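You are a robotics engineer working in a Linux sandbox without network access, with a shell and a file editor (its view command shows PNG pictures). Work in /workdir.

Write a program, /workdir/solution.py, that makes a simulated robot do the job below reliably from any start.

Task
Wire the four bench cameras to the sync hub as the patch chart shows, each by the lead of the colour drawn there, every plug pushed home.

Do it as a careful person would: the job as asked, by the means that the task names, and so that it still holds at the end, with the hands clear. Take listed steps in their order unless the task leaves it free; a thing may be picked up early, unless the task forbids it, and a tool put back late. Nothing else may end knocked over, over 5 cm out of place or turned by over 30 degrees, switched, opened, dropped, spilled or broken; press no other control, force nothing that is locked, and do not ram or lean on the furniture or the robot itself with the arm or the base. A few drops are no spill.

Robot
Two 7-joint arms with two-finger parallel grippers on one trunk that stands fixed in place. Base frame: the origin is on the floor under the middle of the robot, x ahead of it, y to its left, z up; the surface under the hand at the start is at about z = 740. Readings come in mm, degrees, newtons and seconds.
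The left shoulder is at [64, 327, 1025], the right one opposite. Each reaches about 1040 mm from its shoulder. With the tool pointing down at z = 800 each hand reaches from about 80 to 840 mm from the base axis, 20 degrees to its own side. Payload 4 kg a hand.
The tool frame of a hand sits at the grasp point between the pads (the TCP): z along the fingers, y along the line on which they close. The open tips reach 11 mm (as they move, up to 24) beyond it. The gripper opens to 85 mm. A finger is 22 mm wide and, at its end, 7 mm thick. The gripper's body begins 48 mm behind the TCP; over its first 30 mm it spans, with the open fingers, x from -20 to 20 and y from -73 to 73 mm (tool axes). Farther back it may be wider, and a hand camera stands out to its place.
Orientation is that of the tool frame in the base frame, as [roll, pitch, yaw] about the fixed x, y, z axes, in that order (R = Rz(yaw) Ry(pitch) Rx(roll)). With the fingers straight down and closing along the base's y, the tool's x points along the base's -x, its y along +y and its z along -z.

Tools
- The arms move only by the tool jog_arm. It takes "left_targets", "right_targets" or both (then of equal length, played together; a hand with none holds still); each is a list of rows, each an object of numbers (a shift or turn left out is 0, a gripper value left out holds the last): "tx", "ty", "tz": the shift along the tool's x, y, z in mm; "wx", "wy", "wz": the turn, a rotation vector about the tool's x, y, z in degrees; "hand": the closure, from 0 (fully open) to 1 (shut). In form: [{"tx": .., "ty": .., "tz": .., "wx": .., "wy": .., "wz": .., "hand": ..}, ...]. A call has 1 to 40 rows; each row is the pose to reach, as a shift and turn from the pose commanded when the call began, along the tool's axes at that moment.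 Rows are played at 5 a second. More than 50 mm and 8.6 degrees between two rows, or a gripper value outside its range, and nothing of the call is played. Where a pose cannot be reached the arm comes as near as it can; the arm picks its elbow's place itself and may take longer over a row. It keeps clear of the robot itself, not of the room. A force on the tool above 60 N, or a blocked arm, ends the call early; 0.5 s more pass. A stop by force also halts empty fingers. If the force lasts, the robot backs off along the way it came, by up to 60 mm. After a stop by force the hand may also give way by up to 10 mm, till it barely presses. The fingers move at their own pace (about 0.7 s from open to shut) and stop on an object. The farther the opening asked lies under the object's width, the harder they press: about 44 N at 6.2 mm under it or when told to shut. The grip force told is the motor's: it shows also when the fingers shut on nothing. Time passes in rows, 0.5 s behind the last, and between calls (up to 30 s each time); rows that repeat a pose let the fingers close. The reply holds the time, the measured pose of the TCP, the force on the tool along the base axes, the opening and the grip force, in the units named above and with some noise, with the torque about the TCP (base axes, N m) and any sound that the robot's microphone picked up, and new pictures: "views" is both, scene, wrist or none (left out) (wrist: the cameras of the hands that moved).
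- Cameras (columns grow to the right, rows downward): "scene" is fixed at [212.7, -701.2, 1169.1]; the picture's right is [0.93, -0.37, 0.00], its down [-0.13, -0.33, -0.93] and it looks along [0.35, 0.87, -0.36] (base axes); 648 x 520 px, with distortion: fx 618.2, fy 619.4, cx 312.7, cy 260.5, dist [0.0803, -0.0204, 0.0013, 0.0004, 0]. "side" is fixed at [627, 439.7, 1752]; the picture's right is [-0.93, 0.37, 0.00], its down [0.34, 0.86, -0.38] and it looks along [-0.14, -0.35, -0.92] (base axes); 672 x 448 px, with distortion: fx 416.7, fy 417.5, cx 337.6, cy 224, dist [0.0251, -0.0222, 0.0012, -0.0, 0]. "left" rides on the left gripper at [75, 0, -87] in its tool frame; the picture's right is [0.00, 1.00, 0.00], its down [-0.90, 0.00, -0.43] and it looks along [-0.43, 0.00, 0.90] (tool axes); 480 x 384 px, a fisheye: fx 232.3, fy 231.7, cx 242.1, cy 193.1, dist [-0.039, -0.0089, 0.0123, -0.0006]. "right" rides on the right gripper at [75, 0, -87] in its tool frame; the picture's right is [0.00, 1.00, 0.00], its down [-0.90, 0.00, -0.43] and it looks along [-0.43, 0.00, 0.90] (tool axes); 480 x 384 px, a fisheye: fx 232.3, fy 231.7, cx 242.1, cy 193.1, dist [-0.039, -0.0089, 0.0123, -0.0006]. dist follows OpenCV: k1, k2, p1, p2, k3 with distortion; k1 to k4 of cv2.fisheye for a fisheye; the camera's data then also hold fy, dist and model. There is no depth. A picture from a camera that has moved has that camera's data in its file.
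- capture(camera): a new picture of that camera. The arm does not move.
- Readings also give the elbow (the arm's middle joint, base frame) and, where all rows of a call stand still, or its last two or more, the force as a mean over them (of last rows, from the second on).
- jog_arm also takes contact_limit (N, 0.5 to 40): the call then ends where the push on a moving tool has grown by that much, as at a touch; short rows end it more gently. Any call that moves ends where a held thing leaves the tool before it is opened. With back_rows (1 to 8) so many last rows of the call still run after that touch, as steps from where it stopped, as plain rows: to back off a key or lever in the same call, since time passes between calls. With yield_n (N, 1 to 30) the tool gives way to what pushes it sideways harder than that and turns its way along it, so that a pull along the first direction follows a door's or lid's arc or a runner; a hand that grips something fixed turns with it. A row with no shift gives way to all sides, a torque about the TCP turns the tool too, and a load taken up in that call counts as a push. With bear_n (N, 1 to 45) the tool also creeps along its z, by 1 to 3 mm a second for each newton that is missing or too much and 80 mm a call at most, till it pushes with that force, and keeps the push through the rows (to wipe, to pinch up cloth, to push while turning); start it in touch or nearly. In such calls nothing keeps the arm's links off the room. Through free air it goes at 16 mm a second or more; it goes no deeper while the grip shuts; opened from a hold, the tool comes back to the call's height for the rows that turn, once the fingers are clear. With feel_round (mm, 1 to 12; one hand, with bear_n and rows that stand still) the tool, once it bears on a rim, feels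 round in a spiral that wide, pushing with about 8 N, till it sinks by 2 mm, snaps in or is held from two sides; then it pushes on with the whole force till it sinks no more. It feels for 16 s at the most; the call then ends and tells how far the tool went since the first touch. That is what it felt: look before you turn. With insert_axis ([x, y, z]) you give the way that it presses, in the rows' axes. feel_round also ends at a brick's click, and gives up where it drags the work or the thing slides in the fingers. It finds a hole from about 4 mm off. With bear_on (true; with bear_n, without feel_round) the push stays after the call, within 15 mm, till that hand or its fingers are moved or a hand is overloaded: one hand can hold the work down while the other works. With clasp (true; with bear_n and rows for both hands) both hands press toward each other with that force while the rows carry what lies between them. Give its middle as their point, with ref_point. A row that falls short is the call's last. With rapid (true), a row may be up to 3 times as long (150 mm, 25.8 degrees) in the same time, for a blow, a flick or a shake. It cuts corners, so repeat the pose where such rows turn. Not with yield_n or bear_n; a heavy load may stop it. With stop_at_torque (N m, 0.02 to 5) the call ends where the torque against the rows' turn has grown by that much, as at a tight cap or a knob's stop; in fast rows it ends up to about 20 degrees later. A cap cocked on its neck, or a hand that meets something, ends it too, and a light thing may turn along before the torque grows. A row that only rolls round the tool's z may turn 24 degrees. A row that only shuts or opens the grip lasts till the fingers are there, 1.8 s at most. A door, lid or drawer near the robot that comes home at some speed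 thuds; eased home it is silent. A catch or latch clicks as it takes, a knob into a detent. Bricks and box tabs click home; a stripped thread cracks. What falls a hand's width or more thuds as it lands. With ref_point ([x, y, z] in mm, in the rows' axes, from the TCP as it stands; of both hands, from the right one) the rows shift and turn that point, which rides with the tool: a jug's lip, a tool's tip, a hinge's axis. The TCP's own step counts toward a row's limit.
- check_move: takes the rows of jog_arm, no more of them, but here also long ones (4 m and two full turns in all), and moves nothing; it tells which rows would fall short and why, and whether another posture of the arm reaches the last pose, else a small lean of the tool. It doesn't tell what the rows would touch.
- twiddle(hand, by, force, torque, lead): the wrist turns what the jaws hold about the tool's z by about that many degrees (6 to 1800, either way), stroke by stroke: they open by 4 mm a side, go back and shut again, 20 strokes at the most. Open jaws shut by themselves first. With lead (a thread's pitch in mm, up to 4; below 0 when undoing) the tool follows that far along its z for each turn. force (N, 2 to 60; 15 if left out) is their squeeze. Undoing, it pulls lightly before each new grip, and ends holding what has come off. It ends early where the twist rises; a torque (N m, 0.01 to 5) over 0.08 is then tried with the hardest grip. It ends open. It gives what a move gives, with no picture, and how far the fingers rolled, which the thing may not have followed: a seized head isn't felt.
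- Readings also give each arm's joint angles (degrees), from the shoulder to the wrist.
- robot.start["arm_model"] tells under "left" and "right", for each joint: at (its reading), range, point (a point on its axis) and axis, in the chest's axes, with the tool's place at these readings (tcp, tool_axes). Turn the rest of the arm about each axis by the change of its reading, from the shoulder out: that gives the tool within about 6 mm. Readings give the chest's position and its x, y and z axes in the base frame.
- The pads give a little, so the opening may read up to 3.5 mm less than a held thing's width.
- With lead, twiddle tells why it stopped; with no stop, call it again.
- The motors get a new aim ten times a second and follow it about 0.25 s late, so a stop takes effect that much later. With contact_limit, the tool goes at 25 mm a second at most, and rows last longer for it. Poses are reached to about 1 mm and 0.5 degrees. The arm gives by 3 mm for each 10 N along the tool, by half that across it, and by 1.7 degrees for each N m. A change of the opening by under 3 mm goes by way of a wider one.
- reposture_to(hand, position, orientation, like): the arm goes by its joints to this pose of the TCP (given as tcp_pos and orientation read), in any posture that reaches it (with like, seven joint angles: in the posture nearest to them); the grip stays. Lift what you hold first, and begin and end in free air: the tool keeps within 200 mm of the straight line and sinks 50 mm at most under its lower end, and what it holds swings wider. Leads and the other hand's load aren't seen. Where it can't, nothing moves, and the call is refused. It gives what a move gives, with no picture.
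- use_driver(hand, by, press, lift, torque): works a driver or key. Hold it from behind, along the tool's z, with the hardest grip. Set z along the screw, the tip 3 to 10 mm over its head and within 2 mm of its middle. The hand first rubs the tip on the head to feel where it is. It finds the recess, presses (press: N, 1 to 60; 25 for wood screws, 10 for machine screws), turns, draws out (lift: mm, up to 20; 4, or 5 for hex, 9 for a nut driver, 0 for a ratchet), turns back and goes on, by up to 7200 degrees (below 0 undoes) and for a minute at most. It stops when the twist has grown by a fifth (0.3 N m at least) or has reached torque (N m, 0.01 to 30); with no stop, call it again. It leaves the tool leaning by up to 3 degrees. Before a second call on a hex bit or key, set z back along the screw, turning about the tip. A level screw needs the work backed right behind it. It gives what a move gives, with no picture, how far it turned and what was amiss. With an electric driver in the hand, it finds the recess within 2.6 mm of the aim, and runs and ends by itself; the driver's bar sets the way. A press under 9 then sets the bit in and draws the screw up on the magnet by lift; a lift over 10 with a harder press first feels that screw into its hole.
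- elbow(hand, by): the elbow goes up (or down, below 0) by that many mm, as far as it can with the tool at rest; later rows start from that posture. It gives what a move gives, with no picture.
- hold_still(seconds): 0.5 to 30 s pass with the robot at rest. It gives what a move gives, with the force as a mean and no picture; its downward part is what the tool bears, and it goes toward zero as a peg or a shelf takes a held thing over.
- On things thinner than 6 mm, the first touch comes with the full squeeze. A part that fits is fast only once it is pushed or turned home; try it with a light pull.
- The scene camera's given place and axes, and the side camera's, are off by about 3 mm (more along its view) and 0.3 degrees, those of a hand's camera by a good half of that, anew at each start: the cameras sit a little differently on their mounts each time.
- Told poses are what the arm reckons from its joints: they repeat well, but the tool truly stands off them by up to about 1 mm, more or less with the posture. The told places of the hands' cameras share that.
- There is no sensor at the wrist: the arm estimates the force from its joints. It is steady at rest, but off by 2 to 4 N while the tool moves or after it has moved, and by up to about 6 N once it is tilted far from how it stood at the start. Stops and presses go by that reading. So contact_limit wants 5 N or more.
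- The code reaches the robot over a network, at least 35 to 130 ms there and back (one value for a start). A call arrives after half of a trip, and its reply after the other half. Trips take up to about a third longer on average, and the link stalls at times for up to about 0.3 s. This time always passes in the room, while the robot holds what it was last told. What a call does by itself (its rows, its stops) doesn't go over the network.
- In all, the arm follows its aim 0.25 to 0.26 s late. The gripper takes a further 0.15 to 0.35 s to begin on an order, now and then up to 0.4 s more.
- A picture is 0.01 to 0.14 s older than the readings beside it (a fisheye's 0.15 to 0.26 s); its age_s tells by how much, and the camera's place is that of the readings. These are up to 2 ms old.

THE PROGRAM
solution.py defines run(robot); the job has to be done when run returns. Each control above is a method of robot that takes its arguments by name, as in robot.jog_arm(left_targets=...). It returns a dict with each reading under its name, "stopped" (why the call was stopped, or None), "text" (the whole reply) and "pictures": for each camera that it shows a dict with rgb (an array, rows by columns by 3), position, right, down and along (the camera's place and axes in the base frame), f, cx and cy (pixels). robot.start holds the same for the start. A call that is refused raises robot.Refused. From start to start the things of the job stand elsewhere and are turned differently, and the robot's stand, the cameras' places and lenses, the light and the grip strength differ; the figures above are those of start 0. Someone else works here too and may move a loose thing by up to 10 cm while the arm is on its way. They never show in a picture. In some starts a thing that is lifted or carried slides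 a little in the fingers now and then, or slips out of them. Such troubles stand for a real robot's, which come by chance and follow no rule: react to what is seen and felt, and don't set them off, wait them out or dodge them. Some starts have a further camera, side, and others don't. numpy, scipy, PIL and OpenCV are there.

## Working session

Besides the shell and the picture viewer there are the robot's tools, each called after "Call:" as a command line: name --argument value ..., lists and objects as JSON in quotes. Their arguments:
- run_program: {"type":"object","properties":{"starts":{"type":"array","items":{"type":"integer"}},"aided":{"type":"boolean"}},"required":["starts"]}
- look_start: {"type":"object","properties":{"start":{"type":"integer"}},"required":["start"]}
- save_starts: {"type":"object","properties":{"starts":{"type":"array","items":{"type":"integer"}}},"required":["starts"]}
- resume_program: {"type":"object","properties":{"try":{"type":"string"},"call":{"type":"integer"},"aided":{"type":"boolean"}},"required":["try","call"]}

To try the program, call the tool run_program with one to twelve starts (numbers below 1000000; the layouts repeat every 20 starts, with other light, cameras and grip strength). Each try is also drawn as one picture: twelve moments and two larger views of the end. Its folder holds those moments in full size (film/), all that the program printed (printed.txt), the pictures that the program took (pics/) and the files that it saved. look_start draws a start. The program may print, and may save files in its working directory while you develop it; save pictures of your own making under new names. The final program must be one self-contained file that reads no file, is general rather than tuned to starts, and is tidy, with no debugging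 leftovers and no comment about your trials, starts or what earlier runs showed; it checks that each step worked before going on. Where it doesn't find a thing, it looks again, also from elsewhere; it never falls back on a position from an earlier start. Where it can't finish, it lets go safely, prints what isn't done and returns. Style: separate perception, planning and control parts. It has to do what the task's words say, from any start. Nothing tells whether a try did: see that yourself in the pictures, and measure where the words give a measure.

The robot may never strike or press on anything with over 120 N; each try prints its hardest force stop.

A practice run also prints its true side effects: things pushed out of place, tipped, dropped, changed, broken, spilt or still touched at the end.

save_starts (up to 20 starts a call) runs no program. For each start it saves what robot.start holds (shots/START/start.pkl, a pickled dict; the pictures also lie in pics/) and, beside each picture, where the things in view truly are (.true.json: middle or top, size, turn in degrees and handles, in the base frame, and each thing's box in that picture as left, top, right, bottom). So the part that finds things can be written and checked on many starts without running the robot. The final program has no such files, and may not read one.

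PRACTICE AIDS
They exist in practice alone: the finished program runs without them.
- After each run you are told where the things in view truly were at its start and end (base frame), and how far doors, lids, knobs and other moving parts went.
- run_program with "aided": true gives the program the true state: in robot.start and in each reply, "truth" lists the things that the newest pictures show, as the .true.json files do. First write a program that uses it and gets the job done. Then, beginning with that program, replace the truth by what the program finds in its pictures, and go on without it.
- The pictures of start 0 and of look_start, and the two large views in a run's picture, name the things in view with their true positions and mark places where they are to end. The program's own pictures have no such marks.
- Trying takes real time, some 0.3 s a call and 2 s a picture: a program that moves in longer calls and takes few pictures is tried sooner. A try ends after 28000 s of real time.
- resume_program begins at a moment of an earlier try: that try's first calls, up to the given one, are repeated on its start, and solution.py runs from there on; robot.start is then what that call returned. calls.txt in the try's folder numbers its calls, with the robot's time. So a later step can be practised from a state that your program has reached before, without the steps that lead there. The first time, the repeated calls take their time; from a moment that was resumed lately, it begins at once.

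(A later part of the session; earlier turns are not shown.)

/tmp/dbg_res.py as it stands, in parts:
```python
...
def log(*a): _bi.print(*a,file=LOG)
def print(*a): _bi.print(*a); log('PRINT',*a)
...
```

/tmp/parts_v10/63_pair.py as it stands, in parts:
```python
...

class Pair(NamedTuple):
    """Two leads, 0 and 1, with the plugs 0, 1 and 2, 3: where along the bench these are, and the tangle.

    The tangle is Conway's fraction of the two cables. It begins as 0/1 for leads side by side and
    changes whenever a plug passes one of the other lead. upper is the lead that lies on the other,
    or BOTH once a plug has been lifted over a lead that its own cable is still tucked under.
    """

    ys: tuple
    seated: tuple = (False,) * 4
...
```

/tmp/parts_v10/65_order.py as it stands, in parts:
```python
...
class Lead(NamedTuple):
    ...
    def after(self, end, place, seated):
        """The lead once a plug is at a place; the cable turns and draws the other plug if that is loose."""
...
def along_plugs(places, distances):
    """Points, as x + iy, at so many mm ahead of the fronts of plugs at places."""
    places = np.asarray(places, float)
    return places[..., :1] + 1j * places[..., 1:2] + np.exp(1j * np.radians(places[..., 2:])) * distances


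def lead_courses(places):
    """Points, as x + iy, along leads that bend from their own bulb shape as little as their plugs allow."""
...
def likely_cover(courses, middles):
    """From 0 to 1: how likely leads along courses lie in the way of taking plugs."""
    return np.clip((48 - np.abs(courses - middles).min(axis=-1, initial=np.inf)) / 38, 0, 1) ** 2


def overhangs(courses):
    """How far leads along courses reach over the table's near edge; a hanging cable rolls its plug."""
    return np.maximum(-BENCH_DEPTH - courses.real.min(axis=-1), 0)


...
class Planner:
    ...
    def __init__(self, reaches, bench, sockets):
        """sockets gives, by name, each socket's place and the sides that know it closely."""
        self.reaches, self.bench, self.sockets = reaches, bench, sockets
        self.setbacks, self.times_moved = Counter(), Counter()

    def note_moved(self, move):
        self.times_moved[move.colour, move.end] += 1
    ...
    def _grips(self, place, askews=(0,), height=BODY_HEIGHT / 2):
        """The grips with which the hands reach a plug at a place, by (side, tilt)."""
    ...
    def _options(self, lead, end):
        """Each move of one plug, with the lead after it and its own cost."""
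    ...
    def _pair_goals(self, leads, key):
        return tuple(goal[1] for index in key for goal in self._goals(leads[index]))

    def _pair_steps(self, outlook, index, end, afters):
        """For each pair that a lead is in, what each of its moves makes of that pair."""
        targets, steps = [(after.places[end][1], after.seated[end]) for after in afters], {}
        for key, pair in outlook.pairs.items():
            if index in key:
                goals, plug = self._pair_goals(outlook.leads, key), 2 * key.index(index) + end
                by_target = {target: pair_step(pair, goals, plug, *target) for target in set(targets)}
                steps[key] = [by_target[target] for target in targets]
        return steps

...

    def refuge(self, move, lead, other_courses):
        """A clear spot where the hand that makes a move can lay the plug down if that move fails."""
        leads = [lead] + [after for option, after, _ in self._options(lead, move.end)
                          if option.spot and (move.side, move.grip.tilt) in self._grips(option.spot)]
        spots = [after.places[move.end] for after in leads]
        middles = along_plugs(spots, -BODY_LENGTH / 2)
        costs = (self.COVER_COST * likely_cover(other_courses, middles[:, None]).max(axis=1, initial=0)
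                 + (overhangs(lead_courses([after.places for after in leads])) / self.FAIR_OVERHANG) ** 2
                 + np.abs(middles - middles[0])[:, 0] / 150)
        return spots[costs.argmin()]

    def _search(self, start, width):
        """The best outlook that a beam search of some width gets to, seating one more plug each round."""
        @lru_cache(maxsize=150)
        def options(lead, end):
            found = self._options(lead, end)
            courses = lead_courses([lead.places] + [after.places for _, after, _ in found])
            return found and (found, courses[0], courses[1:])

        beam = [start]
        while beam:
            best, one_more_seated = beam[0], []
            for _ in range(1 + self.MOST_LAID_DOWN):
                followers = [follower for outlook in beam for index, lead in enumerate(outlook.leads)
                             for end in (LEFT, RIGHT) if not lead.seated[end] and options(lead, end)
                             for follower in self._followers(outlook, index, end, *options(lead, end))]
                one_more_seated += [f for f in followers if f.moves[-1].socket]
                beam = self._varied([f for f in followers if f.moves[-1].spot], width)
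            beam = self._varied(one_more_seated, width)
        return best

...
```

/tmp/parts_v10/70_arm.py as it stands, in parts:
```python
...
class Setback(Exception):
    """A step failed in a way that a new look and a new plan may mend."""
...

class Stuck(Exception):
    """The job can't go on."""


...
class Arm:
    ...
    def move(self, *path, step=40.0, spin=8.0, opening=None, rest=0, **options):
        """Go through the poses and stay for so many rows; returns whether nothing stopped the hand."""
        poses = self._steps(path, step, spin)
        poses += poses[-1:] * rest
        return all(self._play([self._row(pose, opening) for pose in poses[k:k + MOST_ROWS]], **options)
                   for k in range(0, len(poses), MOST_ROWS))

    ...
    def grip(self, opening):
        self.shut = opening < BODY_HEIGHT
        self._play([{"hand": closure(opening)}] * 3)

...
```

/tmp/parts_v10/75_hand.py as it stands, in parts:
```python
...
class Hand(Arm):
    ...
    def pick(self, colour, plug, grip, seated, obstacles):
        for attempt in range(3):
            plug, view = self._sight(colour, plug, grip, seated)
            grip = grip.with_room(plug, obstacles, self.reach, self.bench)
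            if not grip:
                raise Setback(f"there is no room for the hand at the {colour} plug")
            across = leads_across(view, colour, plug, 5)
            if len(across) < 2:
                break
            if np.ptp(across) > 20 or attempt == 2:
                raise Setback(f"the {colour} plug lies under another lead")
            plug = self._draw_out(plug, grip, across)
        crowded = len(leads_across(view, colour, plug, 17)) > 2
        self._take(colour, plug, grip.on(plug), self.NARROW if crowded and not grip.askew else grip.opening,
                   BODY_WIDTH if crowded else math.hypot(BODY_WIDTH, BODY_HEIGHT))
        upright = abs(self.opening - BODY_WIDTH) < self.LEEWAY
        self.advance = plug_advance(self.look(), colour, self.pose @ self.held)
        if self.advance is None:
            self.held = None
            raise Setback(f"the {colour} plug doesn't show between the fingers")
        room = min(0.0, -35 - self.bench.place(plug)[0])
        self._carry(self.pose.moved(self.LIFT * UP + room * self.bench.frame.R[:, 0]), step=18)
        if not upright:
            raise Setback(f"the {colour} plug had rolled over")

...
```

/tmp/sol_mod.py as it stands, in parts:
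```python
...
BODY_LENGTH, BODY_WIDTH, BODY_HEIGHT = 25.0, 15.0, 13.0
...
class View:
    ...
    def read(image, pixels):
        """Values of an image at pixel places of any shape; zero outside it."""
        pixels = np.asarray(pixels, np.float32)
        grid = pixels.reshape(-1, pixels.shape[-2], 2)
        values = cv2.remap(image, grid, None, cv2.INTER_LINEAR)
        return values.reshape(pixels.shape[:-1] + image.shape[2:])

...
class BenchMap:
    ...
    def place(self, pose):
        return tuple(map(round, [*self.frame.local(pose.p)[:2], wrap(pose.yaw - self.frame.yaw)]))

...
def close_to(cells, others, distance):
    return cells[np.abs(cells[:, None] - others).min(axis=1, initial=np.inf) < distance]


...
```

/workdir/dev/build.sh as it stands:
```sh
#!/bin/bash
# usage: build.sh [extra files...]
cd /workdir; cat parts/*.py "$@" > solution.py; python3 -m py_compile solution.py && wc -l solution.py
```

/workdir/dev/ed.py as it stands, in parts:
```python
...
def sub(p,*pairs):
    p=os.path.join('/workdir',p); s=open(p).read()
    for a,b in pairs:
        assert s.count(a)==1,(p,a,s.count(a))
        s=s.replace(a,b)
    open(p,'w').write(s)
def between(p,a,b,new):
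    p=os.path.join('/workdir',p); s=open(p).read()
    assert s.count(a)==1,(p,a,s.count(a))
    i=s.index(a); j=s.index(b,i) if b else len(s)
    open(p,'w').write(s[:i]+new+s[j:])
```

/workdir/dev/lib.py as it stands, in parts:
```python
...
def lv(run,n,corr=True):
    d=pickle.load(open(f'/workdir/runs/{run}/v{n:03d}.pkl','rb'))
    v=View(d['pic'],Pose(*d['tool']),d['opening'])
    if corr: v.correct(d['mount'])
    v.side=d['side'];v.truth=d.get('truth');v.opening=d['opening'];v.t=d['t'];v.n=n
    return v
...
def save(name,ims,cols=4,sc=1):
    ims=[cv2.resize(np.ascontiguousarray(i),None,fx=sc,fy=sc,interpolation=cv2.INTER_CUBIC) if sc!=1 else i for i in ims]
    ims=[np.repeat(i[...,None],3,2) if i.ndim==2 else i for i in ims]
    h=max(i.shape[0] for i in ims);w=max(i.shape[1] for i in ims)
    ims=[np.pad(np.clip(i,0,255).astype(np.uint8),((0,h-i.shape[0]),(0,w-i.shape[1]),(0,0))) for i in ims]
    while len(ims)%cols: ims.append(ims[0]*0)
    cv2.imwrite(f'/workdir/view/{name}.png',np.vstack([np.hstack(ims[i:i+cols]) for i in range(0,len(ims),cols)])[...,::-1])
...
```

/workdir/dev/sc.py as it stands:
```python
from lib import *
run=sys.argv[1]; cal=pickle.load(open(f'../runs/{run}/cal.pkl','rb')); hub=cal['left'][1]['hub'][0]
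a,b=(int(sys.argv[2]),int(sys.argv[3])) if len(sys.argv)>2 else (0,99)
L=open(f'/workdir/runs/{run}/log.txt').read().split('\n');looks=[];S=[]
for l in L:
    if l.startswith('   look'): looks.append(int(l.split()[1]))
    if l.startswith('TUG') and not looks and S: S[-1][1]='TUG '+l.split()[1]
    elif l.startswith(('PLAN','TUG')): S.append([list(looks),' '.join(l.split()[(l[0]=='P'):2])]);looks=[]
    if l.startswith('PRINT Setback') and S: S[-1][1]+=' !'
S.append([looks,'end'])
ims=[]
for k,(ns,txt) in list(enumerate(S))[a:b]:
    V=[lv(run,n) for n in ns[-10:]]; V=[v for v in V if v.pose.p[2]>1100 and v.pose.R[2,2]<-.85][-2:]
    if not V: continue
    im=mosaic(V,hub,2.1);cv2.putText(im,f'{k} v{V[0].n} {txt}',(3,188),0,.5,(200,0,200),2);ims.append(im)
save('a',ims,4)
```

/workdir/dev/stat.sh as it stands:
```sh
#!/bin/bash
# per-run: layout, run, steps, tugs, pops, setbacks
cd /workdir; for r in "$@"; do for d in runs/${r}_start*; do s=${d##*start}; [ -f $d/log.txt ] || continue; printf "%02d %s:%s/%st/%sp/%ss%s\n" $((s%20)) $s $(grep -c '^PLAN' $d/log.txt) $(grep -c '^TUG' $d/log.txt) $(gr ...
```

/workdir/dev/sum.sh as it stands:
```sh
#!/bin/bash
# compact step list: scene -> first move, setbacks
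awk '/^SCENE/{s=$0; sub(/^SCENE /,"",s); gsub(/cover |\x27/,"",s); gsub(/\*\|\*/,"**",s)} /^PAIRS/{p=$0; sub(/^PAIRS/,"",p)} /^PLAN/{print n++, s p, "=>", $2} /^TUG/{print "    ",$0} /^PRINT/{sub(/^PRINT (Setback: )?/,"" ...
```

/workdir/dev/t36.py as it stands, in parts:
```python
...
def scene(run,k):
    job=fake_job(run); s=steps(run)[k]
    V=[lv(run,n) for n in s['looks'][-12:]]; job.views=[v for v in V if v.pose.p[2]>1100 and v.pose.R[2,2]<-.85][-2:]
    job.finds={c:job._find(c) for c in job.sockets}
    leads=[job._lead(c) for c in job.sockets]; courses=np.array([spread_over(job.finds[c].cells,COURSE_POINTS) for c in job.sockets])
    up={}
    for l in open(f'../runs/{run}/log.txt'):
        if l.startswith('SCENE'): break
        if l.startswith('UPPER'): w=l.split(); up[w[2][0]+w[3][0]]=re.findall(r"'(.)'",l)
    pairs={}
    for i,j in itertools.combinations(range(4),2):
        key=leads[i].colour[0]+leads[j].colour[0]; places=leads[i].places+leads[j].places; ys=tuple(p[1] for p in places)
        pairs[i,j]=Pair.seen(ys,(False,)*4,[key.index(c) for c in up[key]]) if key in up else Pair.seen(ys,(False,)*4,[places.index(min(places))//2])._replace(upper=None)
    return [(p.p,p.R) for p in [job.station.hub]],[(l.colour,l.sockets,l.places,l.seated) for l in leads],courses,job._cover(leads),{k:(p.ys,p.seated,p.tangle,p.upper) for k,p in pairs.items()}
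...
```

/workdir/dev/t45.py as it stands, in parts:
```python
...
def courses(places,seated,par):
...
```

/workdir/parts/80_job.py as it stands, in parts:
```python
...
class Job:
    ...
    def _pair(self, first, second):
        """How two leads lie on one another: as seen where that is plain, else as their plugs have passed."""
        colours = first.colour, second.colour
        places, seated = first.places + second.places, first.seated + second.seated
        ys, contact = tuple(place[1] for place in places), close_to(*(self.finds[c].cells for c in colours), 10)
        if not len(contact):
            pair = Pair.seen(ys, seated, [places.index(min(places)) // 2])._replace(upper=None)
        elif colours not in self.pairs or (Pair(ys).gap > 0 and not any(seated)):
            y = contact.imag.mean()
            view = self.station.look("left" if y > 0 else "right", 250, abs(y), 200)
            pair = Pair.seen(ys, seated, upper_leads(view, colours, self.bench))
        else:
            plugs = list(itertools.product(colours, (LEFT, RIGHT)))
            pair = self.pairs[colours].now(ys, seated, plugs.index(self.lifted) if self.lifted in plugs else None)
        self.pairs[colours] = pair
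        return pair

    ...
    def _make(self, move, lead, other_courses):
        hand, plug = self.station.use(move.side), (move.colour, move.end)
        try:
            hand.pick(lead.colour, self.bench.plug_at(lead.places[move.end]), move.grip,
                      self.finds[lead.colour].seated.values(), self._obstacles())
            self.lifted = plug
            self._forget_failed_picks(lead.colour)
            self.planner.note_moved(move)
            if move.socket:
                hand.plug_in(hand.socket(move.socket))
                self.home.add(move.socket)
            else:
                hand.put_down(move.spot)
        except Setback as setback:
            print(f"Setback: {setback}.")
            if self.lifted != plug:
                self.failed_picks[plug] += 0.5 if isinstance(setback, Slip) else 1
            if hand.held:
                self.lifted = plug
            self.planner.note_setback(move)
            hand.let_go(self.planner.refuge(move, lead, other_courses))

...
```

```bash
cd /workdir; dev/stat.sh 026 027 028 031; dev/sum.sh 031_start221 | cut -c1-170; grep ^PLAN runs/031_start221/log.txt | head -7 | cut -c1-260
```

```text
 140:11/1t 180:10
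01  141:13 161:16 181:18/1s 201:45/16t/1p/26sFAIL 221:18/1s
02  142:10 182:11/1s
03  143:11 183:11
04  164:19/1t/1s 184:16/2t/2s 204:14/1t/2s
05  165:13 205:16/3s
06  146:12 166:16/1s 186:45/25t/36sFAIL 206:12 226:16/2t/2s
07  147:12 167:12
08  148:12/1s 188:12
09  149:30/16t/3p/4sFAIL 169:12 189:13/2s 209:13 229:12
10  150:11 170:11
12  172:14/2s 212:12
13  193:12/1s
14  194:11
15  155:11
16  176:16 196:20/2t/4s 216:12
17  177:12 217:13
18  158:15/1s 178:13 198:14 218:16/1s
19  159:14/1s 179:12
0 y:-70,70,21|-40,-4,18 r:-40,-208,-19|-71,-283,-21 g:-47,373,2|-46,293,0 b:-31,-67,-7|-58,-152,-12 [] yb2y rb2b => yRl>(-110,-96,-15)
1 y:-71,71,26|-99,-96,0 r:-40,-208,-19|-71,-283,-21 g:-47,373,2|-46,293,0 b:-32,-67,-4|-72,-153,-10 [] yb1b rb2b => bRr>(-150,-224,-30)
2 y:-71,71,25|-104,-98,-1 r:-77,-191,-16|-72,-282,-23 g:-47,373,2|-46,292,0 b:-32,-67,-3|-146,-228,-35 [] yr0r yb1b rb1r => rRr(-5,0)>(-230,-416,-45)
3 y:-71,71,27|-104,-98,-1 r:-77,-191,9|-226,-417,-53 g:-47,373,2|-46,292,0 b:-32,-67,-3|-144,-231,-41 [] yb1b rb1r => rLr>(-70,-384,-30)
4 y:-71,71,27|-104,-98,-1 r:-68,-387,-34|-227,-425,-64 g:-47,373,2|-46,292,0 b:-32,-66,-3|-144,-231,-40 [] yb1b => bLr>(-70,-192,-45)
5 y:-71,71,26|-102,-97,-5 r:-67,-386,-34|-227,-426,-64 g:-47,373,2|-46,293,0 b:-66,-194,-45|-144,-231,-41 [yR<b0.3] yb0b => bRr>D
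6 y:-71,71,27|-104,-98,-1 r:-68,-387,-34|-227,-425,-64 g:-47,373,2|-46,292,0 b:-58,-187,12|* [] => yRl>3
7 y:-72,66,-2|* r:-68,-387,-34|-227,-425,-64 g:-47,373,1|-46,292,-1 b:-58,-187,12|* [] => bLr>4
     ! the blue plug slipped out of the fingers.
8 y:-72,66,-1|* r:-67,-387,-34|-227,-426,-64 g:-47,373,1|-46,292,0 b:-48,-179,20|* [] => bLr(5,0)>4
9 y:-71,66,-2|* r:-68,-386,-34|-227,-426,-64 g:-47,373,1|-46,292,0 b:** [] => rLr>(-70,-96,45)
10 y:-71,66,-1|* r:-61,-106,37|-227,-430,-74 g:-47,373,1|-46,292,0 b:** [] rb1r => rRr(15,-10)>(-70,-192,15)
11 y:-71,66,-1|* r:-60,-112,21|-65,-195,14 g:-47,373,1|-46,292,0 b:** [] rb0r => rLl>B
12 y:-71,66,-2|* r:*|-107,-136,-68 g:-47,373,1|-46,293,0 b:** [] yr0r rb1r => rRr>5
13 y:-71,66,-2|* r:** g:-47,373,1|-46,293,0 b:** [] yr0r rb1r => gRl>(-150,320,-30)
14 y:-71,66,-2|* r:** g:-50,370,-17|-148,318,-27 b:** [] yr0r rb1r => yLl>A
15 y:** r:** g:-50,370,-17|-147,318,-27 b:** [] yr1* rb1r => gRl>(-190,0,-45)
16 y:** r:** g:-93,330,40|-189,0,-52 b:** [] yr1* rg1 rb1r => gLl>2
17 y:** r:** g:*|-178,-35,-53 b:** [] yr1* yg1g rg0g rb1r gb1 => gRr>C
     ! All four cameras are wired as the chart shows.
PLAN yRl>(-110,-96,-15) bRr>(-150,-224,-30) bLl>(-70,32,30) yRl>3 rLr>(-70,-96,15) rRr>(-110,-160,0) rLl>B rRr>5 bLl>4 bRr>D gRl>(-110,320,-15) yLl>A gRl>(-110,0,-45) gLl>2 gRr>C 46.1
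PLAN bRr>(-150,-224,-30) bLr>(-70,-160,-30) yRl>3 rLr>(-150,0,45) rRr>5 rLl>B bLr>4 bRr>D gRl>(-110,320,-15) yLl>A gRl>(-110,0,-45) gLl>2 gRr>C 41.8
PLAN rRr(-5,0)>(-230,-416,-45) rLr>(-70,-384,-30) bLr>(-70,-192,-45) yRl>3 bLr>4 bRr>D gRl>(-110,320,-15) yLl>A gRl>(-150,0,-45) gLl>2 gRr>C rLr>(-70,-64,45) rRr>(-110,-128,0) rLl>B rRl>5 38.8
PLAN rLr>(-70,-384,-30) bLr>(-70,-192,-45) yRl>3 bLr>4 bRr>D gRl>(-110,320,-15) yLl>A gRl>(-150,0,-45) gLl>2 gRr>C rLr>(-70,-64,45) rRr>(-110,-128,0) rLl>B rRl>5 34.6
PLAN bLr>(-70,-192,-45) yRl>3 bLr>4 bRr>D gRl>(-110,320,-15) yLl>A gRl>(-150,0,-45) gLl>2 gRr>C rLr>(-70,-64,45) rRr>(-110,-128,0) rLl>B rRl>5 31.6
PLAN bRr>D yRl>3 bLr>4 gRl>(-110,320,-15) yLl>A gRl>(-150,0,-45) gLl>2 gRr>C rLr>(-70,-64,45) rRr>(-110,-128,0) rLl>B rRl>5 29.4
PLAN yRl>3 bLr>4 gRl>(-110,320,-15) yLl>A gRl>(-150,0,-45) gLl>2 gRr>C rLr>(-70,-64,45) rRr>(-110,-128,0) rLl>B rRl>5 25.3
```

```bash
cd /workdir/dev; awk '/^   look/{a=b;b=$2} /^   #/{w=$0; sub(/.* w /,"",w); sub(/ E.*/,"",w)} /rolled over/{printf "%s,%s,%s ",a,b,w}' ../runs/031_start201/log.txt; cat > t47.py <<'E'
from lib import *
run='031_start201'
L=open(f'../runs/{run}/log.txt').read().split('\n');looks=[];P=[]
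for l in L:
    if l.startswith('   look'): looks.append(int(l.split()[1]))
    if 'rolled over' in l: P.append(looks[-2:])
ims=[lv(run,p[k]).rgb[::-1,::-1][90:330,130:360] for k in (0,1) for p in P[:5]]
save('a',ims,5,1.7)
E
python3 t47.py
```

```text
90,91,13.3 105,106,13.3 109,110,13.3 124,125,20.0 129,130,19.2 137,138,13.3 147,148,13.3 156,157,13.3 160,161,13.3 167,168,13.3 171,172,12.7 178,179,12.7 182,183,13.3 186,187,13.3 199,200,13.3 
```

View /workdir/view/a.png

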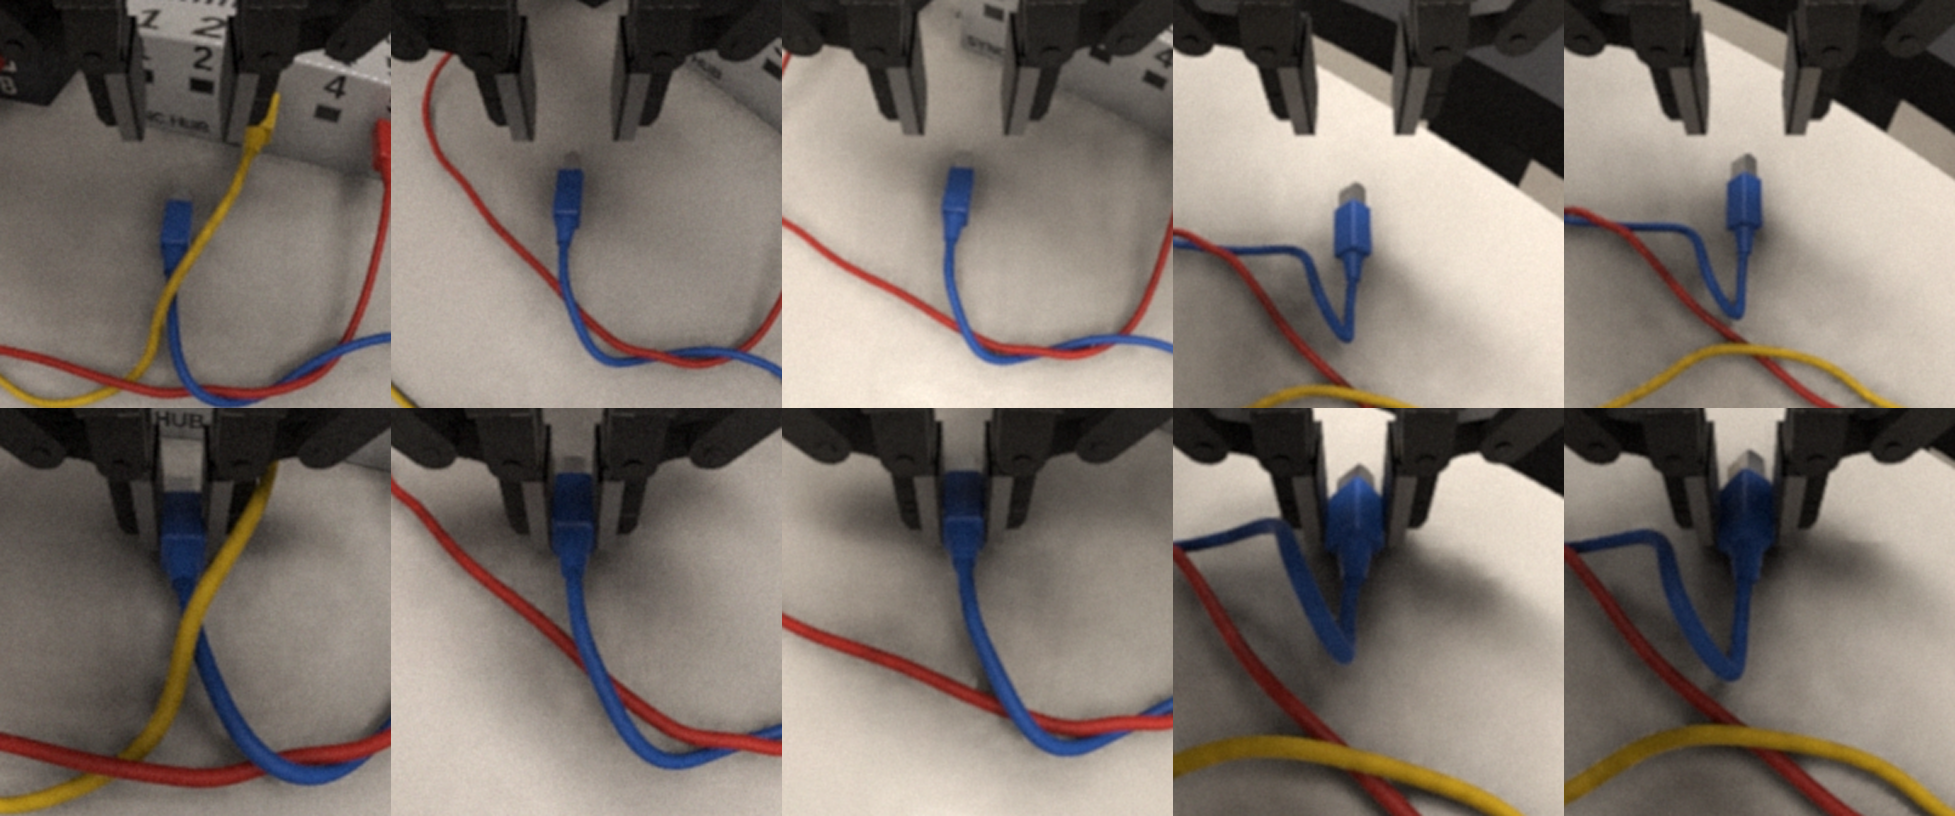

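```bash
cd /workdir/dev; awk '/^   #/{c=$1} /^SCENE/{printf "%d:%s ", n++, c}' ../runs/031_start201/log.txt; echo; grep -n -B12 -A12 "rolled over" ../runs/031_start201/log.txt | sed -n 1,30p | cut -c1-200; grep -n "CABLE_LENGTH\|LEAD_LENGTH\|BOOT_LENGTH\|NOSE_LENGTH" ../parts/10_geometry.py
```

```text
0:#38 1:#57 2:#73 3:#89 4:#111 5:#124 6:#142 7:#155 8:#169 9:#188 10:#201 11:#220 12:#233 13:#246 14:#260 15:#278 16:#294 17:#322 18:#335 19:#350 20:#365 21:#378 22:#404 23:#421 24:#438 25:#446 26:#463 27:#467 28:#475 29:#493 30:#497 31:#505 32:#520 33:#535 34:#548 35:#563 36:#578 37:#588 38:#603 39:#618 40:#633 41:#641 42:#645 43:#649 44:#653 
388-PLAN bLl>4 gRl>(-190,0,-45) gLl>2 gRr>C 12.3
389-  mem 364 340
390-   #281 l 608.9 11 [485.7 118.1 842.7] 17.1 F [-0.3 -1.4  1.6] w 25.2 E [314, 301, 1359] j [8, 38, -38, 108, 53, 45, 85]
391-   look 90 left
392-   across blue 17 17 -26.0 -10.0
393-   #283 l 610.7 4 [486.8 121.8 791. ] 10.4 F [1.2 0.7 3. ] w 19.2 E [338, 287, 1338] j [10, 42, -33, 112, 63, 37, 82]
394-   #284 l 612.2 3 [486.5 123.3 768.2] 9.8 F [-1.2 -0.3  1.3] w 18.7 E [348, 276, 1326] j [12, 45, -30, 112, 67, 34, 78] contact_limit
395-   #285 l 613.1 2 [487.2 121.8 768.2] 10.4 F [-1.  -0.6  2.5] w 18.7 E [351, 279, 1325] j [11, 45, -31, 112, 66, 34, 79]
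396-   #286 l 615.5 3 [487.4 121.8 768.7] 10.3 F [-0.3 -1.1  1.9] w 13.3 E [350, 280, 1325] j [11, 45, -31, 112, 66, 34, 79]
397-   look 91 left
398-   advance blue -3.7
399-   #288 l 616.9 4 [486.2 121.6 833.1] 10.4 F [ 0.3 -0.4  1.2] w 13.3 E [318, 309, 1357] j [6, 38, -39, 110, 55, 42, 90]
400:PRINT Setback: the blue plug had rolled over.
401-   #289 l 619.1 8 [356.3  97.9 783. ] 45.0 F [0.4 0.7 2.7] w 13.3 E [287, 199, 1354] j [31, 39, -26, 119, 53, 40, 36] heard: pop
402-   #290 l 620.3 3 [356.2  98.3 769.3] 44.9 F [1.7 0.9 2.8] w 13.3 E [293, 192, 1347] j [32, 40, -25, 120, 55, 38, 34] contact_limit
403-   #291 l 621.8 3 [356.3  98.5 769.3] 44.9 F [1.3 0.3 2.5] w 34.1 E [293, 192, 1347] j [32, 40, -25, 120, 55, 38, 34]
404-   #292 l 623.9 7 [335.   77.1 839.7] 44.9 F [ 0.5 -0.5 -0.4] w 34.1 E [255, 223, 1382] j [30, 32, -33, 116, 44, 48, 42]
405-   #293 l 625.9 7 [314.   56.5 909.8] 45.0 F [-0.7  0.3  0.5] w 34.1 E [218, 245, 1406] j [30, 26, -38, 110, 34, 60, 48]
406-   #294 l 629.0 12 [ 435.   380.  1024.1] -0.1 F [0.1 0.6 0.2] w 34.1 E [188, 573, 1344] j [-60, 42, -93, 96, 41, 87, 143]
407-   look 92 left
408-   look 93 right
409-SCENE y:*|-246,-20,-82 r:*|* g:-49,371,-10|-109,321,-12 b:-174,78,69|* cover ['bL<r0.3']
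410-PAIRS yr1 yb1 rb1r
411-PLAN bLr>4 yRl>3 gRl>(-110,0,-45) gLl>2 gRr>C 14.8
412-  mem 364 344
--
463-SCENE y:*|-246,-20,-82 r:*|* g:-48,372,-10|-109,321,-12 b:-117,60,45|* cover []
464-PAIRS yr1 yb1 rb1r
465-PLAN bLl(5,0)>4 yRl>3 gRl>(-190,0,-45) gLl>2 gRr>C 12.0
466-  mem 364 354
40:NOSE_LENGTH, BOOT_LENGTH, CABLE_RADIUS = 14.0, 14.0, 2.3
41:CABLE_LENGTH = 440.0  # between the boots
42:LEAD_LENGTH = CABLE_LENGTH + 2 * (BODY_LENGTH + BOOT_LENGTH)
```

```bash
cd /workdir/dev; cat > /tmp/e.py <<'E'
from ed import *
between('parts/65_order.py',"    def refuge(","    def _search(",'''    def refuge(self, move, lead, other_courses, stretched=False):
        """A clear spot where the hand that makes a move can lay the plug down if that move fails.

        It is near where the plug lay, or else a new one that stretches the cable, to take a twist out.
        """
        leads = [lead] + [after for option, after, _ in self._options(lead, move.end)
                          if option.spot and (move.side, move.grip.tilt) in self._grips(option.spot)]
        spots = [after.places[move.end] for after in leads]
        middles = along_plugs(spots, -BODY_LENGTH / 2)
        costs = (self.COVER_COST * likely_cover(other_courses, middles[:, None]).max(axis=1, initial=0)
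                 + (overhangs(lead_courses([after.places for after in leads])) / self.FAIR_OVERHANG) ** 2
                 + np.abs(middles - middles[0])[:, 0] / 150)
        if stretched:
            self.rolled_at.append(middles[0, 0])
            costs += 3 * (np.abs(middles - self.rolled_at) < 45).sum(axis=1)
            costs -= [math.dist(spot[:2], lead.places[1 - move.end][:2]) / 60 for spot in spots]
        return spots[costs.argmin()]

''')
sub('parts/65_order.py',("""        self.setbacks, self.times_moved = Counter(), Counter()
""","""        self.setbacks, self.times_moved = Counter(), Counter()
        self.rolled_at = []
"""))
sub('parts/70_arm.py',("""class Stuck(""","""class Rolled(Setback):
    \"\"\"A plug is held, but not by its sides.\"\"\"


class Stuck("""))
sub('parts/75_hand.py',('raise Setback(f"the {colour} plug had rolled over")','raise Rolled(f"the {colour} plug had rolled over")'))
sub('parts/80_job.py',("refuge(move, lead, other_courses))","refuge(move, lead, other_courses, isinstance(setback, Rolled)))"))
E
PYTHONPATH=$PYTHONPATH:. python3 /tmp/e.py; python3 mkresume.py 031_start201; cat dbg_save.py /tmp/resume_part.py > /tmp/dbg_res.py; echo "Job.MOST_MOVES=14" >> /tmp/dbg_res.py; ./build.sh /tmp/dbg_res.py
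```

```text
2250 solution.py
```

Call:
resume_program --try "031_start201" --call 335

```text
start 201: the program ran to its end; ended at 1019 s after 213 calls; force stops 0; side effects: none; picture: runs/032_start201/film.png
truly, at the start (base frame, mm): yellow patch lead middle [377.0, 61.0, 744.0]; yellow plug middle [476.0, 146.0, 746.0], turned -67.0 degrees; yellow plug middle [505.0, 73.0, 747.0], turned -70.0 degrees; red patch lead middle [374.0, -117.0, 744.0]; red plug middle [505.0, -123.0, 746.0], turned -110.0 degrees; red plug middle [474.0, -197.0, 746.0], turned -112.0 degrees; green patch lead middle [377.0, 412.0, 743.0]; green plug middle [500.0, 453.0, 746.0], turned -90.0 degrees; green plug middle [500.0, 373.0, 746.0], turned -90.0 degrees; blue patch lead middle [378.0, -4.0, 745.0]; blue plug middle [513.0, 15.0, 746.0], turned -99.0 degrees; blue plug middle [486.0, -68.0, 747.0], turned -102.0 degrees
truly, at the end (base frame, mm): yellow patch lead middle [437.0, 231.0, 759.0]; yellow plug middle [545.0, 388.0, 782.0], turned -86.0 degrees; yellow plug middle [547.0, 97.0, 782.0], turned -90.0 degrees; red patch lead middle [439.0, 125.0, 759.0]; red plug middle [545.0, 269.0, 782.0], turned -89.0 degrees; red plug middle [546.0, 28.0, 782.0], turned -89.0 degrees; green patch lead middle [430.0, 14.0, 761.0]; green plug middle [546.0, 130.0, 782.0], turned -90.0 degrees; green plug middle [546.0, -110.0, 782.0], turned -90.0 degrees; blue patch lead middle [428.0, -74.0, 757.0]; blue plug middle [334.0, 32.0, 759.0], turned 38.0 degrees; blue plug middle [543.0, -228.0, 782.0], turned -97.0 degrees
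Setback: the blue plug had rolled over.
Setback: the blue plug had rolled over.
Setback: something is in the way of the left hand's fingers.
Setback: something is in the way of the right hand's fingers.
Setback: there is no room for the hand at the green plug.
Setback: the blue plug had rolled over.
Setback: the blue plug had rolled over.
Giving up: too many moves have failed.
Not done: the yellow lead to camera A, the red lead to camera B, the red lead to port 5, the blue lead to port 4, the blue lead to camera D.
```

```bash
cd /workdir; dev/sum.sh 032_start201 | cut -c1-170 | head -50; cd dev; python3 sc.py 032_start201 0 16
```

```text
0 y:*|-246,-20,-82 r:** g:-48,371,-10|-109,321,-12 b:-117,60,45|* [] yr1 yb1 rb1b => bLl>4
     ! the blue plug had rolled over.
1 y:*|-246,-19,-82 r:** g:-48,372,-10|-109,322,-11 b:-87,63,17|* [] yr1 yb1 rb1b => bLr>4
     ! the blue plug had rolled over.
2 y:*|-246,-20,-82 r:** g:-49,372,-10|-109,322,-12 b:-179,63,67|* [bL<r0.1, bL<b0.3] yr1 yb1 rb1b => bLl(5,0)>4
     TUG blue ('left', (-198, 7, 95), (-187, -123, 50))
3 y:*|-250,-19,-82 r:** g:-48,371,-10|-109,321,-12 b:-227,-6,76|* [yR<b1.0, bL<y0.5] yr1 yb1y rb1b => bLl(5,0)>4
     ! something is in the way of the left hand's fingers.
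4 y:*|-247,-20,-82 r:** g:-49,371,-10|-109,321,-12 b:-224,-7,77|* [yR<b1.0] yr1 yb1y rb1b => bLr(5,0)>4
     ! something is in the way of the right hand's fingers.
5 y:*|-247,-19,-82 r:** g:-49,371,-10|-109,321,-11 b:-224,-7,77|* [yR<b1.0, bL<b0.3] yr1 yb1y rb1b => bLl>4
     TUG blue ('right', (-234, -67, -65), (-209, -121, -65))
6 y:*|-253,-19,-88 r:** g:-49,371,-10|-109,321,-12 b:-244,-41,102|* [] yr1 rb1b => gRl>(-70,0,-45)
7 y:*|-252,-18,-86 r:** g:-53,370,53|-70,6,-48 b:-244,-39,103|* [] yr1 yg1g rg1g rb1b => gLl>2
     ! there is no room for the hand at the green plug.
8 y:*|-253,-19,-87 r:** g:-54,370,53|-69,0,-49 b:-244,-39,102|* [] yr1 yg1g rg1g rb1b => gLl(5,0)>2
9 y:*|-255,-13,-84 r:** g:*|-66,9,-17 b:-244,-39,103|* [] yr1 yg0g rg0g rb1b => gRr>C
10 y:*|-253,-18,-85 r:** g:** b:-244,-38,103|* [] yr1 yg1 rg1g rb1b gb1g => yRl>3
11 y:** r:** g:** b:-242,-34,101|* [] yr1y yg1y rg1g rb1b gb1g => bLl>4
     ! the blue plug had rolled over.
12 y:** r:** g:** b:-193,26,54|* [] yr1y yg1y yb1 rg1g rb1b gb1g => bLr>4
     ! the blue plug had rolled over.
13 y:** r:** g:** b:-245,-74,91|* [bL<b0.3] yr1y yg1y rg1g rb0b gb1g => bLl(5,0)>4
     TUG blue ('right', (-216, -128, 9), (-160, -150, -81))
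     ! Giving up: too many moves have failed.
     ! Not done: the yellow lead to camera A, the red lead to camera B, the red lead to port 5, the blue lead to port 4, the blue lead to camera D.
```

View /workdir/view/a.png

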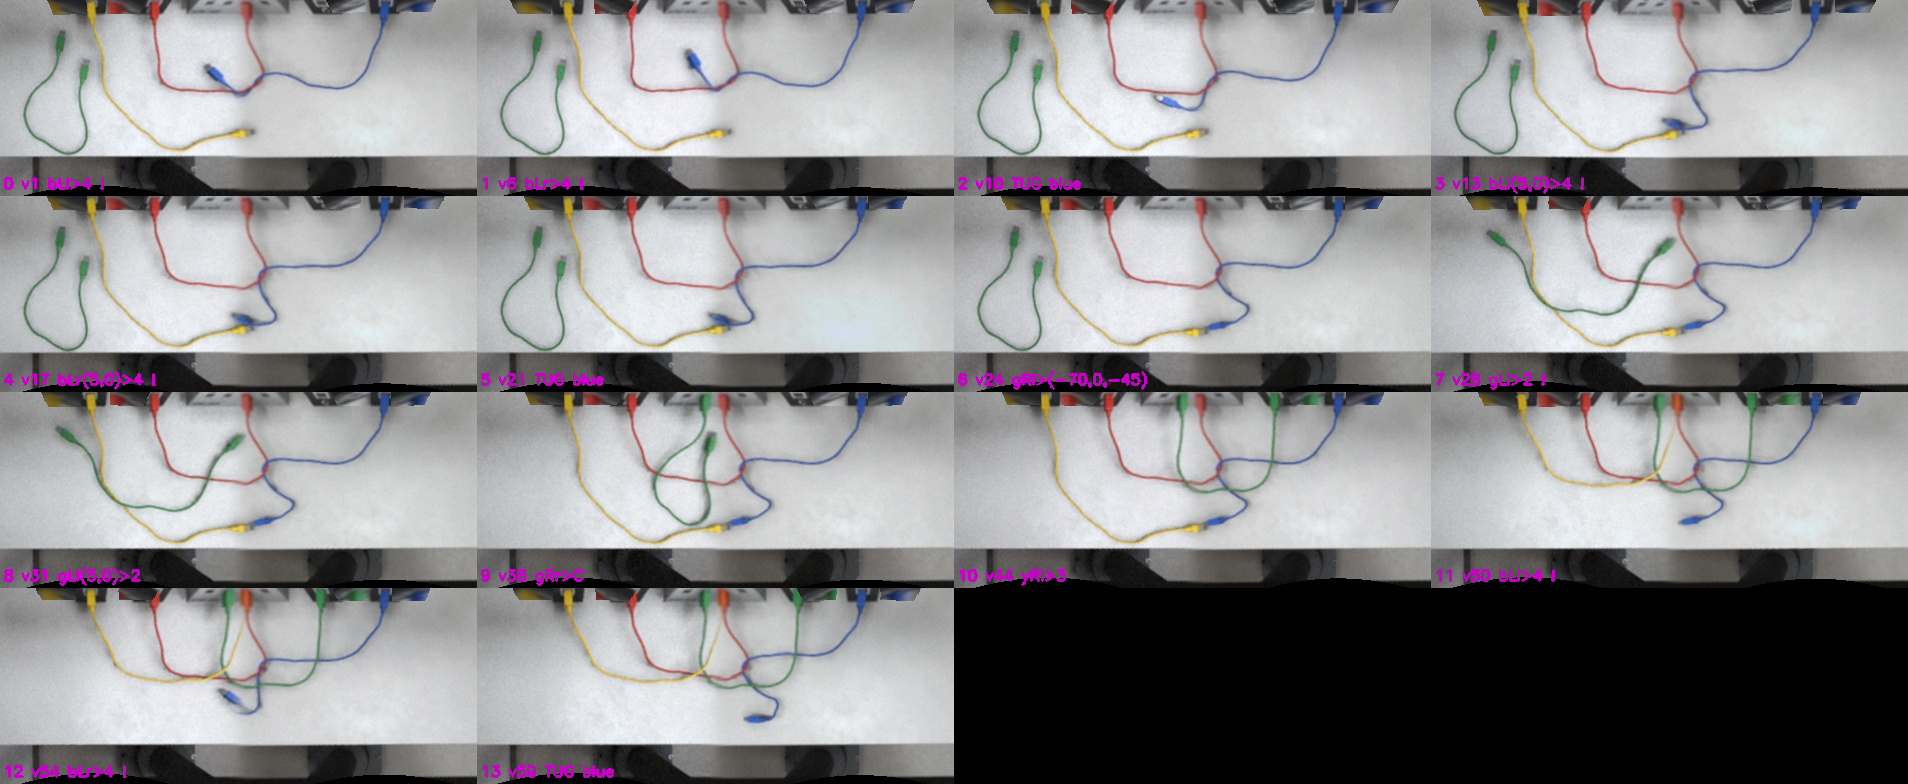

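```bash
cd /workdir/dev; grep -n "UPPER" ../runs/031_start201/log.txt | head -8; grep -n "def upper_leads" -A42 ../parts/50_leads.py; cat > t48.py <<'E'
from lib import *
SOCK={'y':(310,17),'r':(190,-51),'g':(51,-190),'b':(-17,-310)}
def parse(l):
    out={}
    for w in l.split()[1:]:
        if w[1:2]!=':': continue
        P=w[2:].split('|'); out[w[0]]=[((0,SOCK[w[0]][k],0) if p=='*' else tuple(map(int,p.split(','))),p=='*') for k,p in enumerate(P)]
    return out
n=0
for f in sorted(glob.glob('../runs/02[678]*/log.txt')+glob.glob('../runs/031*/log.txt')):
    L=open(f).read().split('\n'); S=[(l,L[i+1]) for i,l in enumerate(L) if l.startswith('SCENE')]; last=None; out=[]
    for k,(l,pl) in enumerate(S[:22]):
        s=parse(l); C={c:lead_courses([[p for p,_ in s[c]]])[0] for c in s}; hits=[]; n+=1
        for c in s:
            for e,(p,seated) in enumerate(s[c]):
                for o in s:
                    if o==c or seated: continue
                    z=C[o]; a,b=z[:-1],z[1:]; m=(a.real-p[0])*(b.real-p[0])<0
                    ys=(a+(b-a)*(p[0]-a.real)/(b.real-a.real+1e-9))[m].imag
                    if len(ys)>1 and ys.min()<p[1]<ys.max() and not s[o][1][0][1]<p[1]<s[o][0][0][1]: hits.append(f"{c}{'LR'[e]}in{o}")
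        if hits and hits!=last: out.append(f"{k}:{','.join(hits)}[{pl[6:]}]")
        last=hits
    if out: print(f.split('/')[2],*out)
print(n)
E
python3 t48.py
```

```text
37:UPPER 16 yellow red []
40:UPPER 17 yellow blue ['b', 'y']
43:UPPER 18 red blue ['r', 'b']
66:UPPER 23 yellow red []
69:UPPER 24 red blue ['r', 'b']
91:UPPER 29 yellow red []
113:UPPER 34 red blue ['b', 'r']
145:UPPER 41 red blue ['b', 'r']
174:def upper_leads(view, colours, bench):
175-    """Which of two leads hides the other at each of their crossings, from the table's near edge on."""
176-    def shown(lead, cell):
177-        return view.sample(view.chroma(colours[lead]), bench.frame.world([[cell.real, cell.imag, CABLE_RADIUS]]))[0]
178-
179-    cells = [lead_cells([view], colour, bench, []) for colour in colours]
180-    if not all(map(len, cells)):
181-        return []
182-    gaps = [close_to(gaps_in(cells[1 - upper]), cells[upper], 5) for upper in (0, 1)]
183-    hidden = [(gap.real, upper) for upper in (0, 1) for gap in gaps[upper]
184-              if not len(close_to(gaps[1 - upper], gap, 8)) or shown(upper, gap) > shown(1 - upper, gap)]
185-    return [upper for _, upper in sorted(hidden)]
186-
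187-
188-def trace_cable(cells, place):
189-    """Points TRACE_STEP apart along a lead from the front of a plug at a place, as far as it shows."""
190-    heading, bends = np.radians(place[2] + 180), np.radians(np.arange(-40, 41, 4))
191-    course = list(complex(*place[:2]) + np.exp(1j * heading) * np.arange(0, BODY_LENGTH + BOOT_LENGTH, TRACE_STEP))
192-    for _ in range(int(LEAD_LENGTH / TRACE_STEP) - len(course)):
193-        ahead = (cells - course[-1]) * np.exp(-1j * (heading + bends))[:, None]
194-        on_line = np.exp(-(ahead.imag / 3) ** 2) * (ahead.real > 0) * np.clip(1.3 - ahead.real / 30, 0, 1)
195-        support = on_line.sum(axis=1) * np.cos(bends)
196-        if support.max() < 1:
197-            break
198-        heading += bends[support.argmax()]
199-        course.append(course[-1] + TRACE_STEP * np.exp(1j * heading))
200-    return np.array(course)
201-
202-
203-def rear_place(cells):
204-    """A place from which to trace a lead that shows neither plug: just short of its rearmost bit."""
205-    rear = cells[cells.real.argmin()]
206-    return rear.real, rear.imag + BODY_LENGTH + BOOT_LENGTH, 90
207-
208-
209-def cable_offset(view, colour, pose):
210-    """How far to the left of a pose's axis the nearest cable of a colour runs; None if none does."""
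211-    ys = np.arange(-20, 21)
212-    across = along_strip(view, view.mask(colour), pose @ Pose.level([0, 0, 0], 90), ys, 6) > 7
213-    strands, count = ndimage.label(across)
214-    return min((ys[strands == k + 1].mean() for k in range(count)), key=abs, default=None)
215-
216-
026_start140 2:gRiny[yg0g yb0y]
026_start146 0:bLiny[yb0b rb2r] 3:rLiny[yb1b rb1b] 4:rLiny,rLinb[yb0b rb0b] 5:rLiny[yb0b]
026_start149 5:bLinr[yr1r rb0r] 11:gRiny[yr0y yg0g rg1g rb1b]
026_start150 9:bRinr[yg1g rg0r rb1r gb0g]
027_start161 3:bLinr[yr0r rb1r] 7:bLinr[rb0r] 8:bLiny[yr0r rb1r]
027_start166 0:bLiny[yb0b rb2r] 4:rLiny[]
027_start176 0:gRiny[yg0g yb0y] 13:rLinb[yg1g rg1r rb0r gb0g]
028_start180 2:gRiny[yg0g yb0y]
028_start186 0:bLiny[yb0b rb2r]
028_start189 10:gRiny[yr0r yg0g rg1g rb1r]
028_start196 0:gRiny[yg0g yb0y] 6:rLinb,gRiny[yg0g rb0r] 8:rLiny,rLinb[rb1r] 10:gRinr[yr1y yg0g rb1r gb1g] 15:rLinb[yr1 yg1g rb1r gb0g]
031_start201 3:bLinr,bRinr[rb2r]
031_start204 8:rLinb[yg1g rg1r rb0r gb0g]
031_start206 0:bLiny[yb0b rb2r]
031_start216 0:gRiny[yg0g yb0y]
031_start218 1:yRinb[yb2y] 10:gRiny[yg0g yb0b]
031_start226 0:bLiny[yb0b rb2r]
666
```

```bash
cd /workdir/dev; cat > /tmp/e.py <<'E'
from ed import *
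sub('parts/63_pair.py',("""class Pair(NamedTuple):
""",'''def passing_ys(places, other_points, other_places):
    """Where along the bench plugs count as lying: between another lead's plugs if inside its bight."""
    x, y = np.asarray(places, float).T[:2]
    sides = (other_points.imag - y[:, None]) * (np.abs(other_points.real - x[:, None]) < 10)
    inside = (sides.max(axis=1) > 8) & (sides.min(axis=1) < -8)
    low, high = sorted(place[1] for place in other_places)
    return np.where(inside, np.clip(y, low + 1, high - 1), y).tolist()


class Pair(NamedTuple):
'''))
sub('parts/65_order.py',("""        targets, steps = [(after.places[end][1], after.seated[end]) for after in afters], {}
        for key, pair in outlook.pairs.items():
            if index in key:
                goals, plug = self._pair_goals(outlook.leads, key), 2 * key.index(index) + end
""","""        places, seated = np.array([after.places[end] for after in afters]), [after.seated[end] for after in afters]
        steps = {}
        for key, pair in outlook.pairs.items():
            if index in key:
                goals, plug, other = self._pair_goals(outlook.leads, key), 2 * key.index(index) + end, sum(key) - index
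                targets = list(zip(passing_ys(places, outlook.courses[other], outlook.leads[other].places), seated))
"""))
sub('parts/80_job.py',("""        ys, contact = tuple(place[1] for place in places), close_to(*(self.finds[c].cells for c in colours), 10)
""","""        cells = [self.finds[colour].cells for colour in colours]
        ys = (*passing_ys(first.places, cells[1], second.places), *passing_ys(second.places, cells[0], first.places))
        contact = close_to(*cells, 10)
"""))
sub('dev/t36.py',("ys=tuple(p[1] for p in places)","C=[job.finds[leads[q].colour].cells for q in (i,j)]; ys=(*passing_ys(leads[i].places,C[1],leads[j].places),*passing_ys(leads[j].places,C[0],leads[i].places))"))
E
PYTHONPATH=$PYTHONPATH:. python3 /tmp/e.py; rm /tmp/scene_*.pkl; export OMP_NUM_THREADS=1; cp /tmp/after.txt /tmp/before.txt;  V=1 python3 t36.py > /tmp/after.txt; diff /tmp/before.txt /tmp/after.txt | grep '^[<>]' | sort -s -k2,2n | cut -c1-210; python3 rp.py 031_start201 1 2 3
```

```text
< 0:21.3 1:40.0 2:20.4 3:22.8 4:24.3 5:27.2 6:40.5 7:24.9 8:21.9 9:31.6 10:27.1 11:16.9 12:30.4 13:21.1 14:25.6 15:20.4 16:34.6 17:26.9 18:34.0 19:21.8 | mean 26.69 time 16.6
> 0:21.3 1:40.0 2:20.4 3:22.8 4:24.3 5:27.2 6:40.5 7:24.9 8:21.9 9:31.6 10:27.1 11:16.9 12:30.4 13:21.1 14:25.6 15:20.4 16:34.5 17:26.9 18:34.0 19:21.8 | mean 26.68 time 20.8
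< 16 34.6 bL>4 yR>3 gR>(-110,-96) gL>2 gR>C yL>A rL>(-70,96) rR>(-70,-128) rL>B rR>(-70,96) bR>D rR>5
> 16 34.5 bL>4 gL>(-70,256) gR>(-70,-128) yR>3 gL>2 gR>C yL>A rL>(-70,96) rR>(-70,-128) rL>B rR>(-70,96) bR>D rR>5
1 old bRr>(-110,-224,-30) bLr>(-190,-192,15) yRl>3 rLr>(-70,-96,15) rRr>(-110,-160,0) rLl>B rRr>5 bLr>4 bRr>D gRl>(-110,320,-15) yLl>A gRl>(-110,0,-45) gLl>2 gRr>C 37.8
1 new bRr>(-190,-224,-45) rRr>(-150,-288,-30) bLr>(-110,-192,-45) yRl>3 rLr>(-150,32,45) rRr>5 rLl>B bLr>4 bRr>D gRl>(-110,320,-15) yLl>A gRl>(-110,0,-45) gLl>2 gRr>C 40.0
2 old bLr>(-190,-192,15) yRl>3 rLr>(-150,32,45) rRr>5 rLl>B bLr>4 bRr>D gRl>(-110,320,-15) yLl>A gRl>(-110,0,-45) gLl>2 gRr>C 35.3
2 new rLr>(-70,0,45) rRr>(-110,-160,-15) rLl>B rRr>(-70,128,-15) bLr>(-190,-192,15) yRl>3 rRl>5 bLr>4 bRr>D gRl>(-110,320,-15) yLl>A gRl>(-110,0,-45) gLl>2 gRr>C 39.7
3 old yRl>3 rLr>(-70,-64,15) bRr>D rRr>(-110,-128,0) rLl>B rRl>5 bLr>4 gRl>(-110,320,-15) yLl>A gRl>(-110,0,-45) gLl>2 gRr>C 39.2
3 new yRl>3 bLr>4 gRl>(-110,320,-15) yLl>A rLr>(-190,64,45) rRr>5 rLl>B bRr>D gRl>(-110,0,-45) gLl>2 gRr>C 24.9
```

```bash
cd /workdir/dev; ./build.sh dev/dbg_save.py; rm -rf /tmp/parts_v11; cp -r ../parts /tmp/parts_v11
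```

```text
2248 solution.py
```

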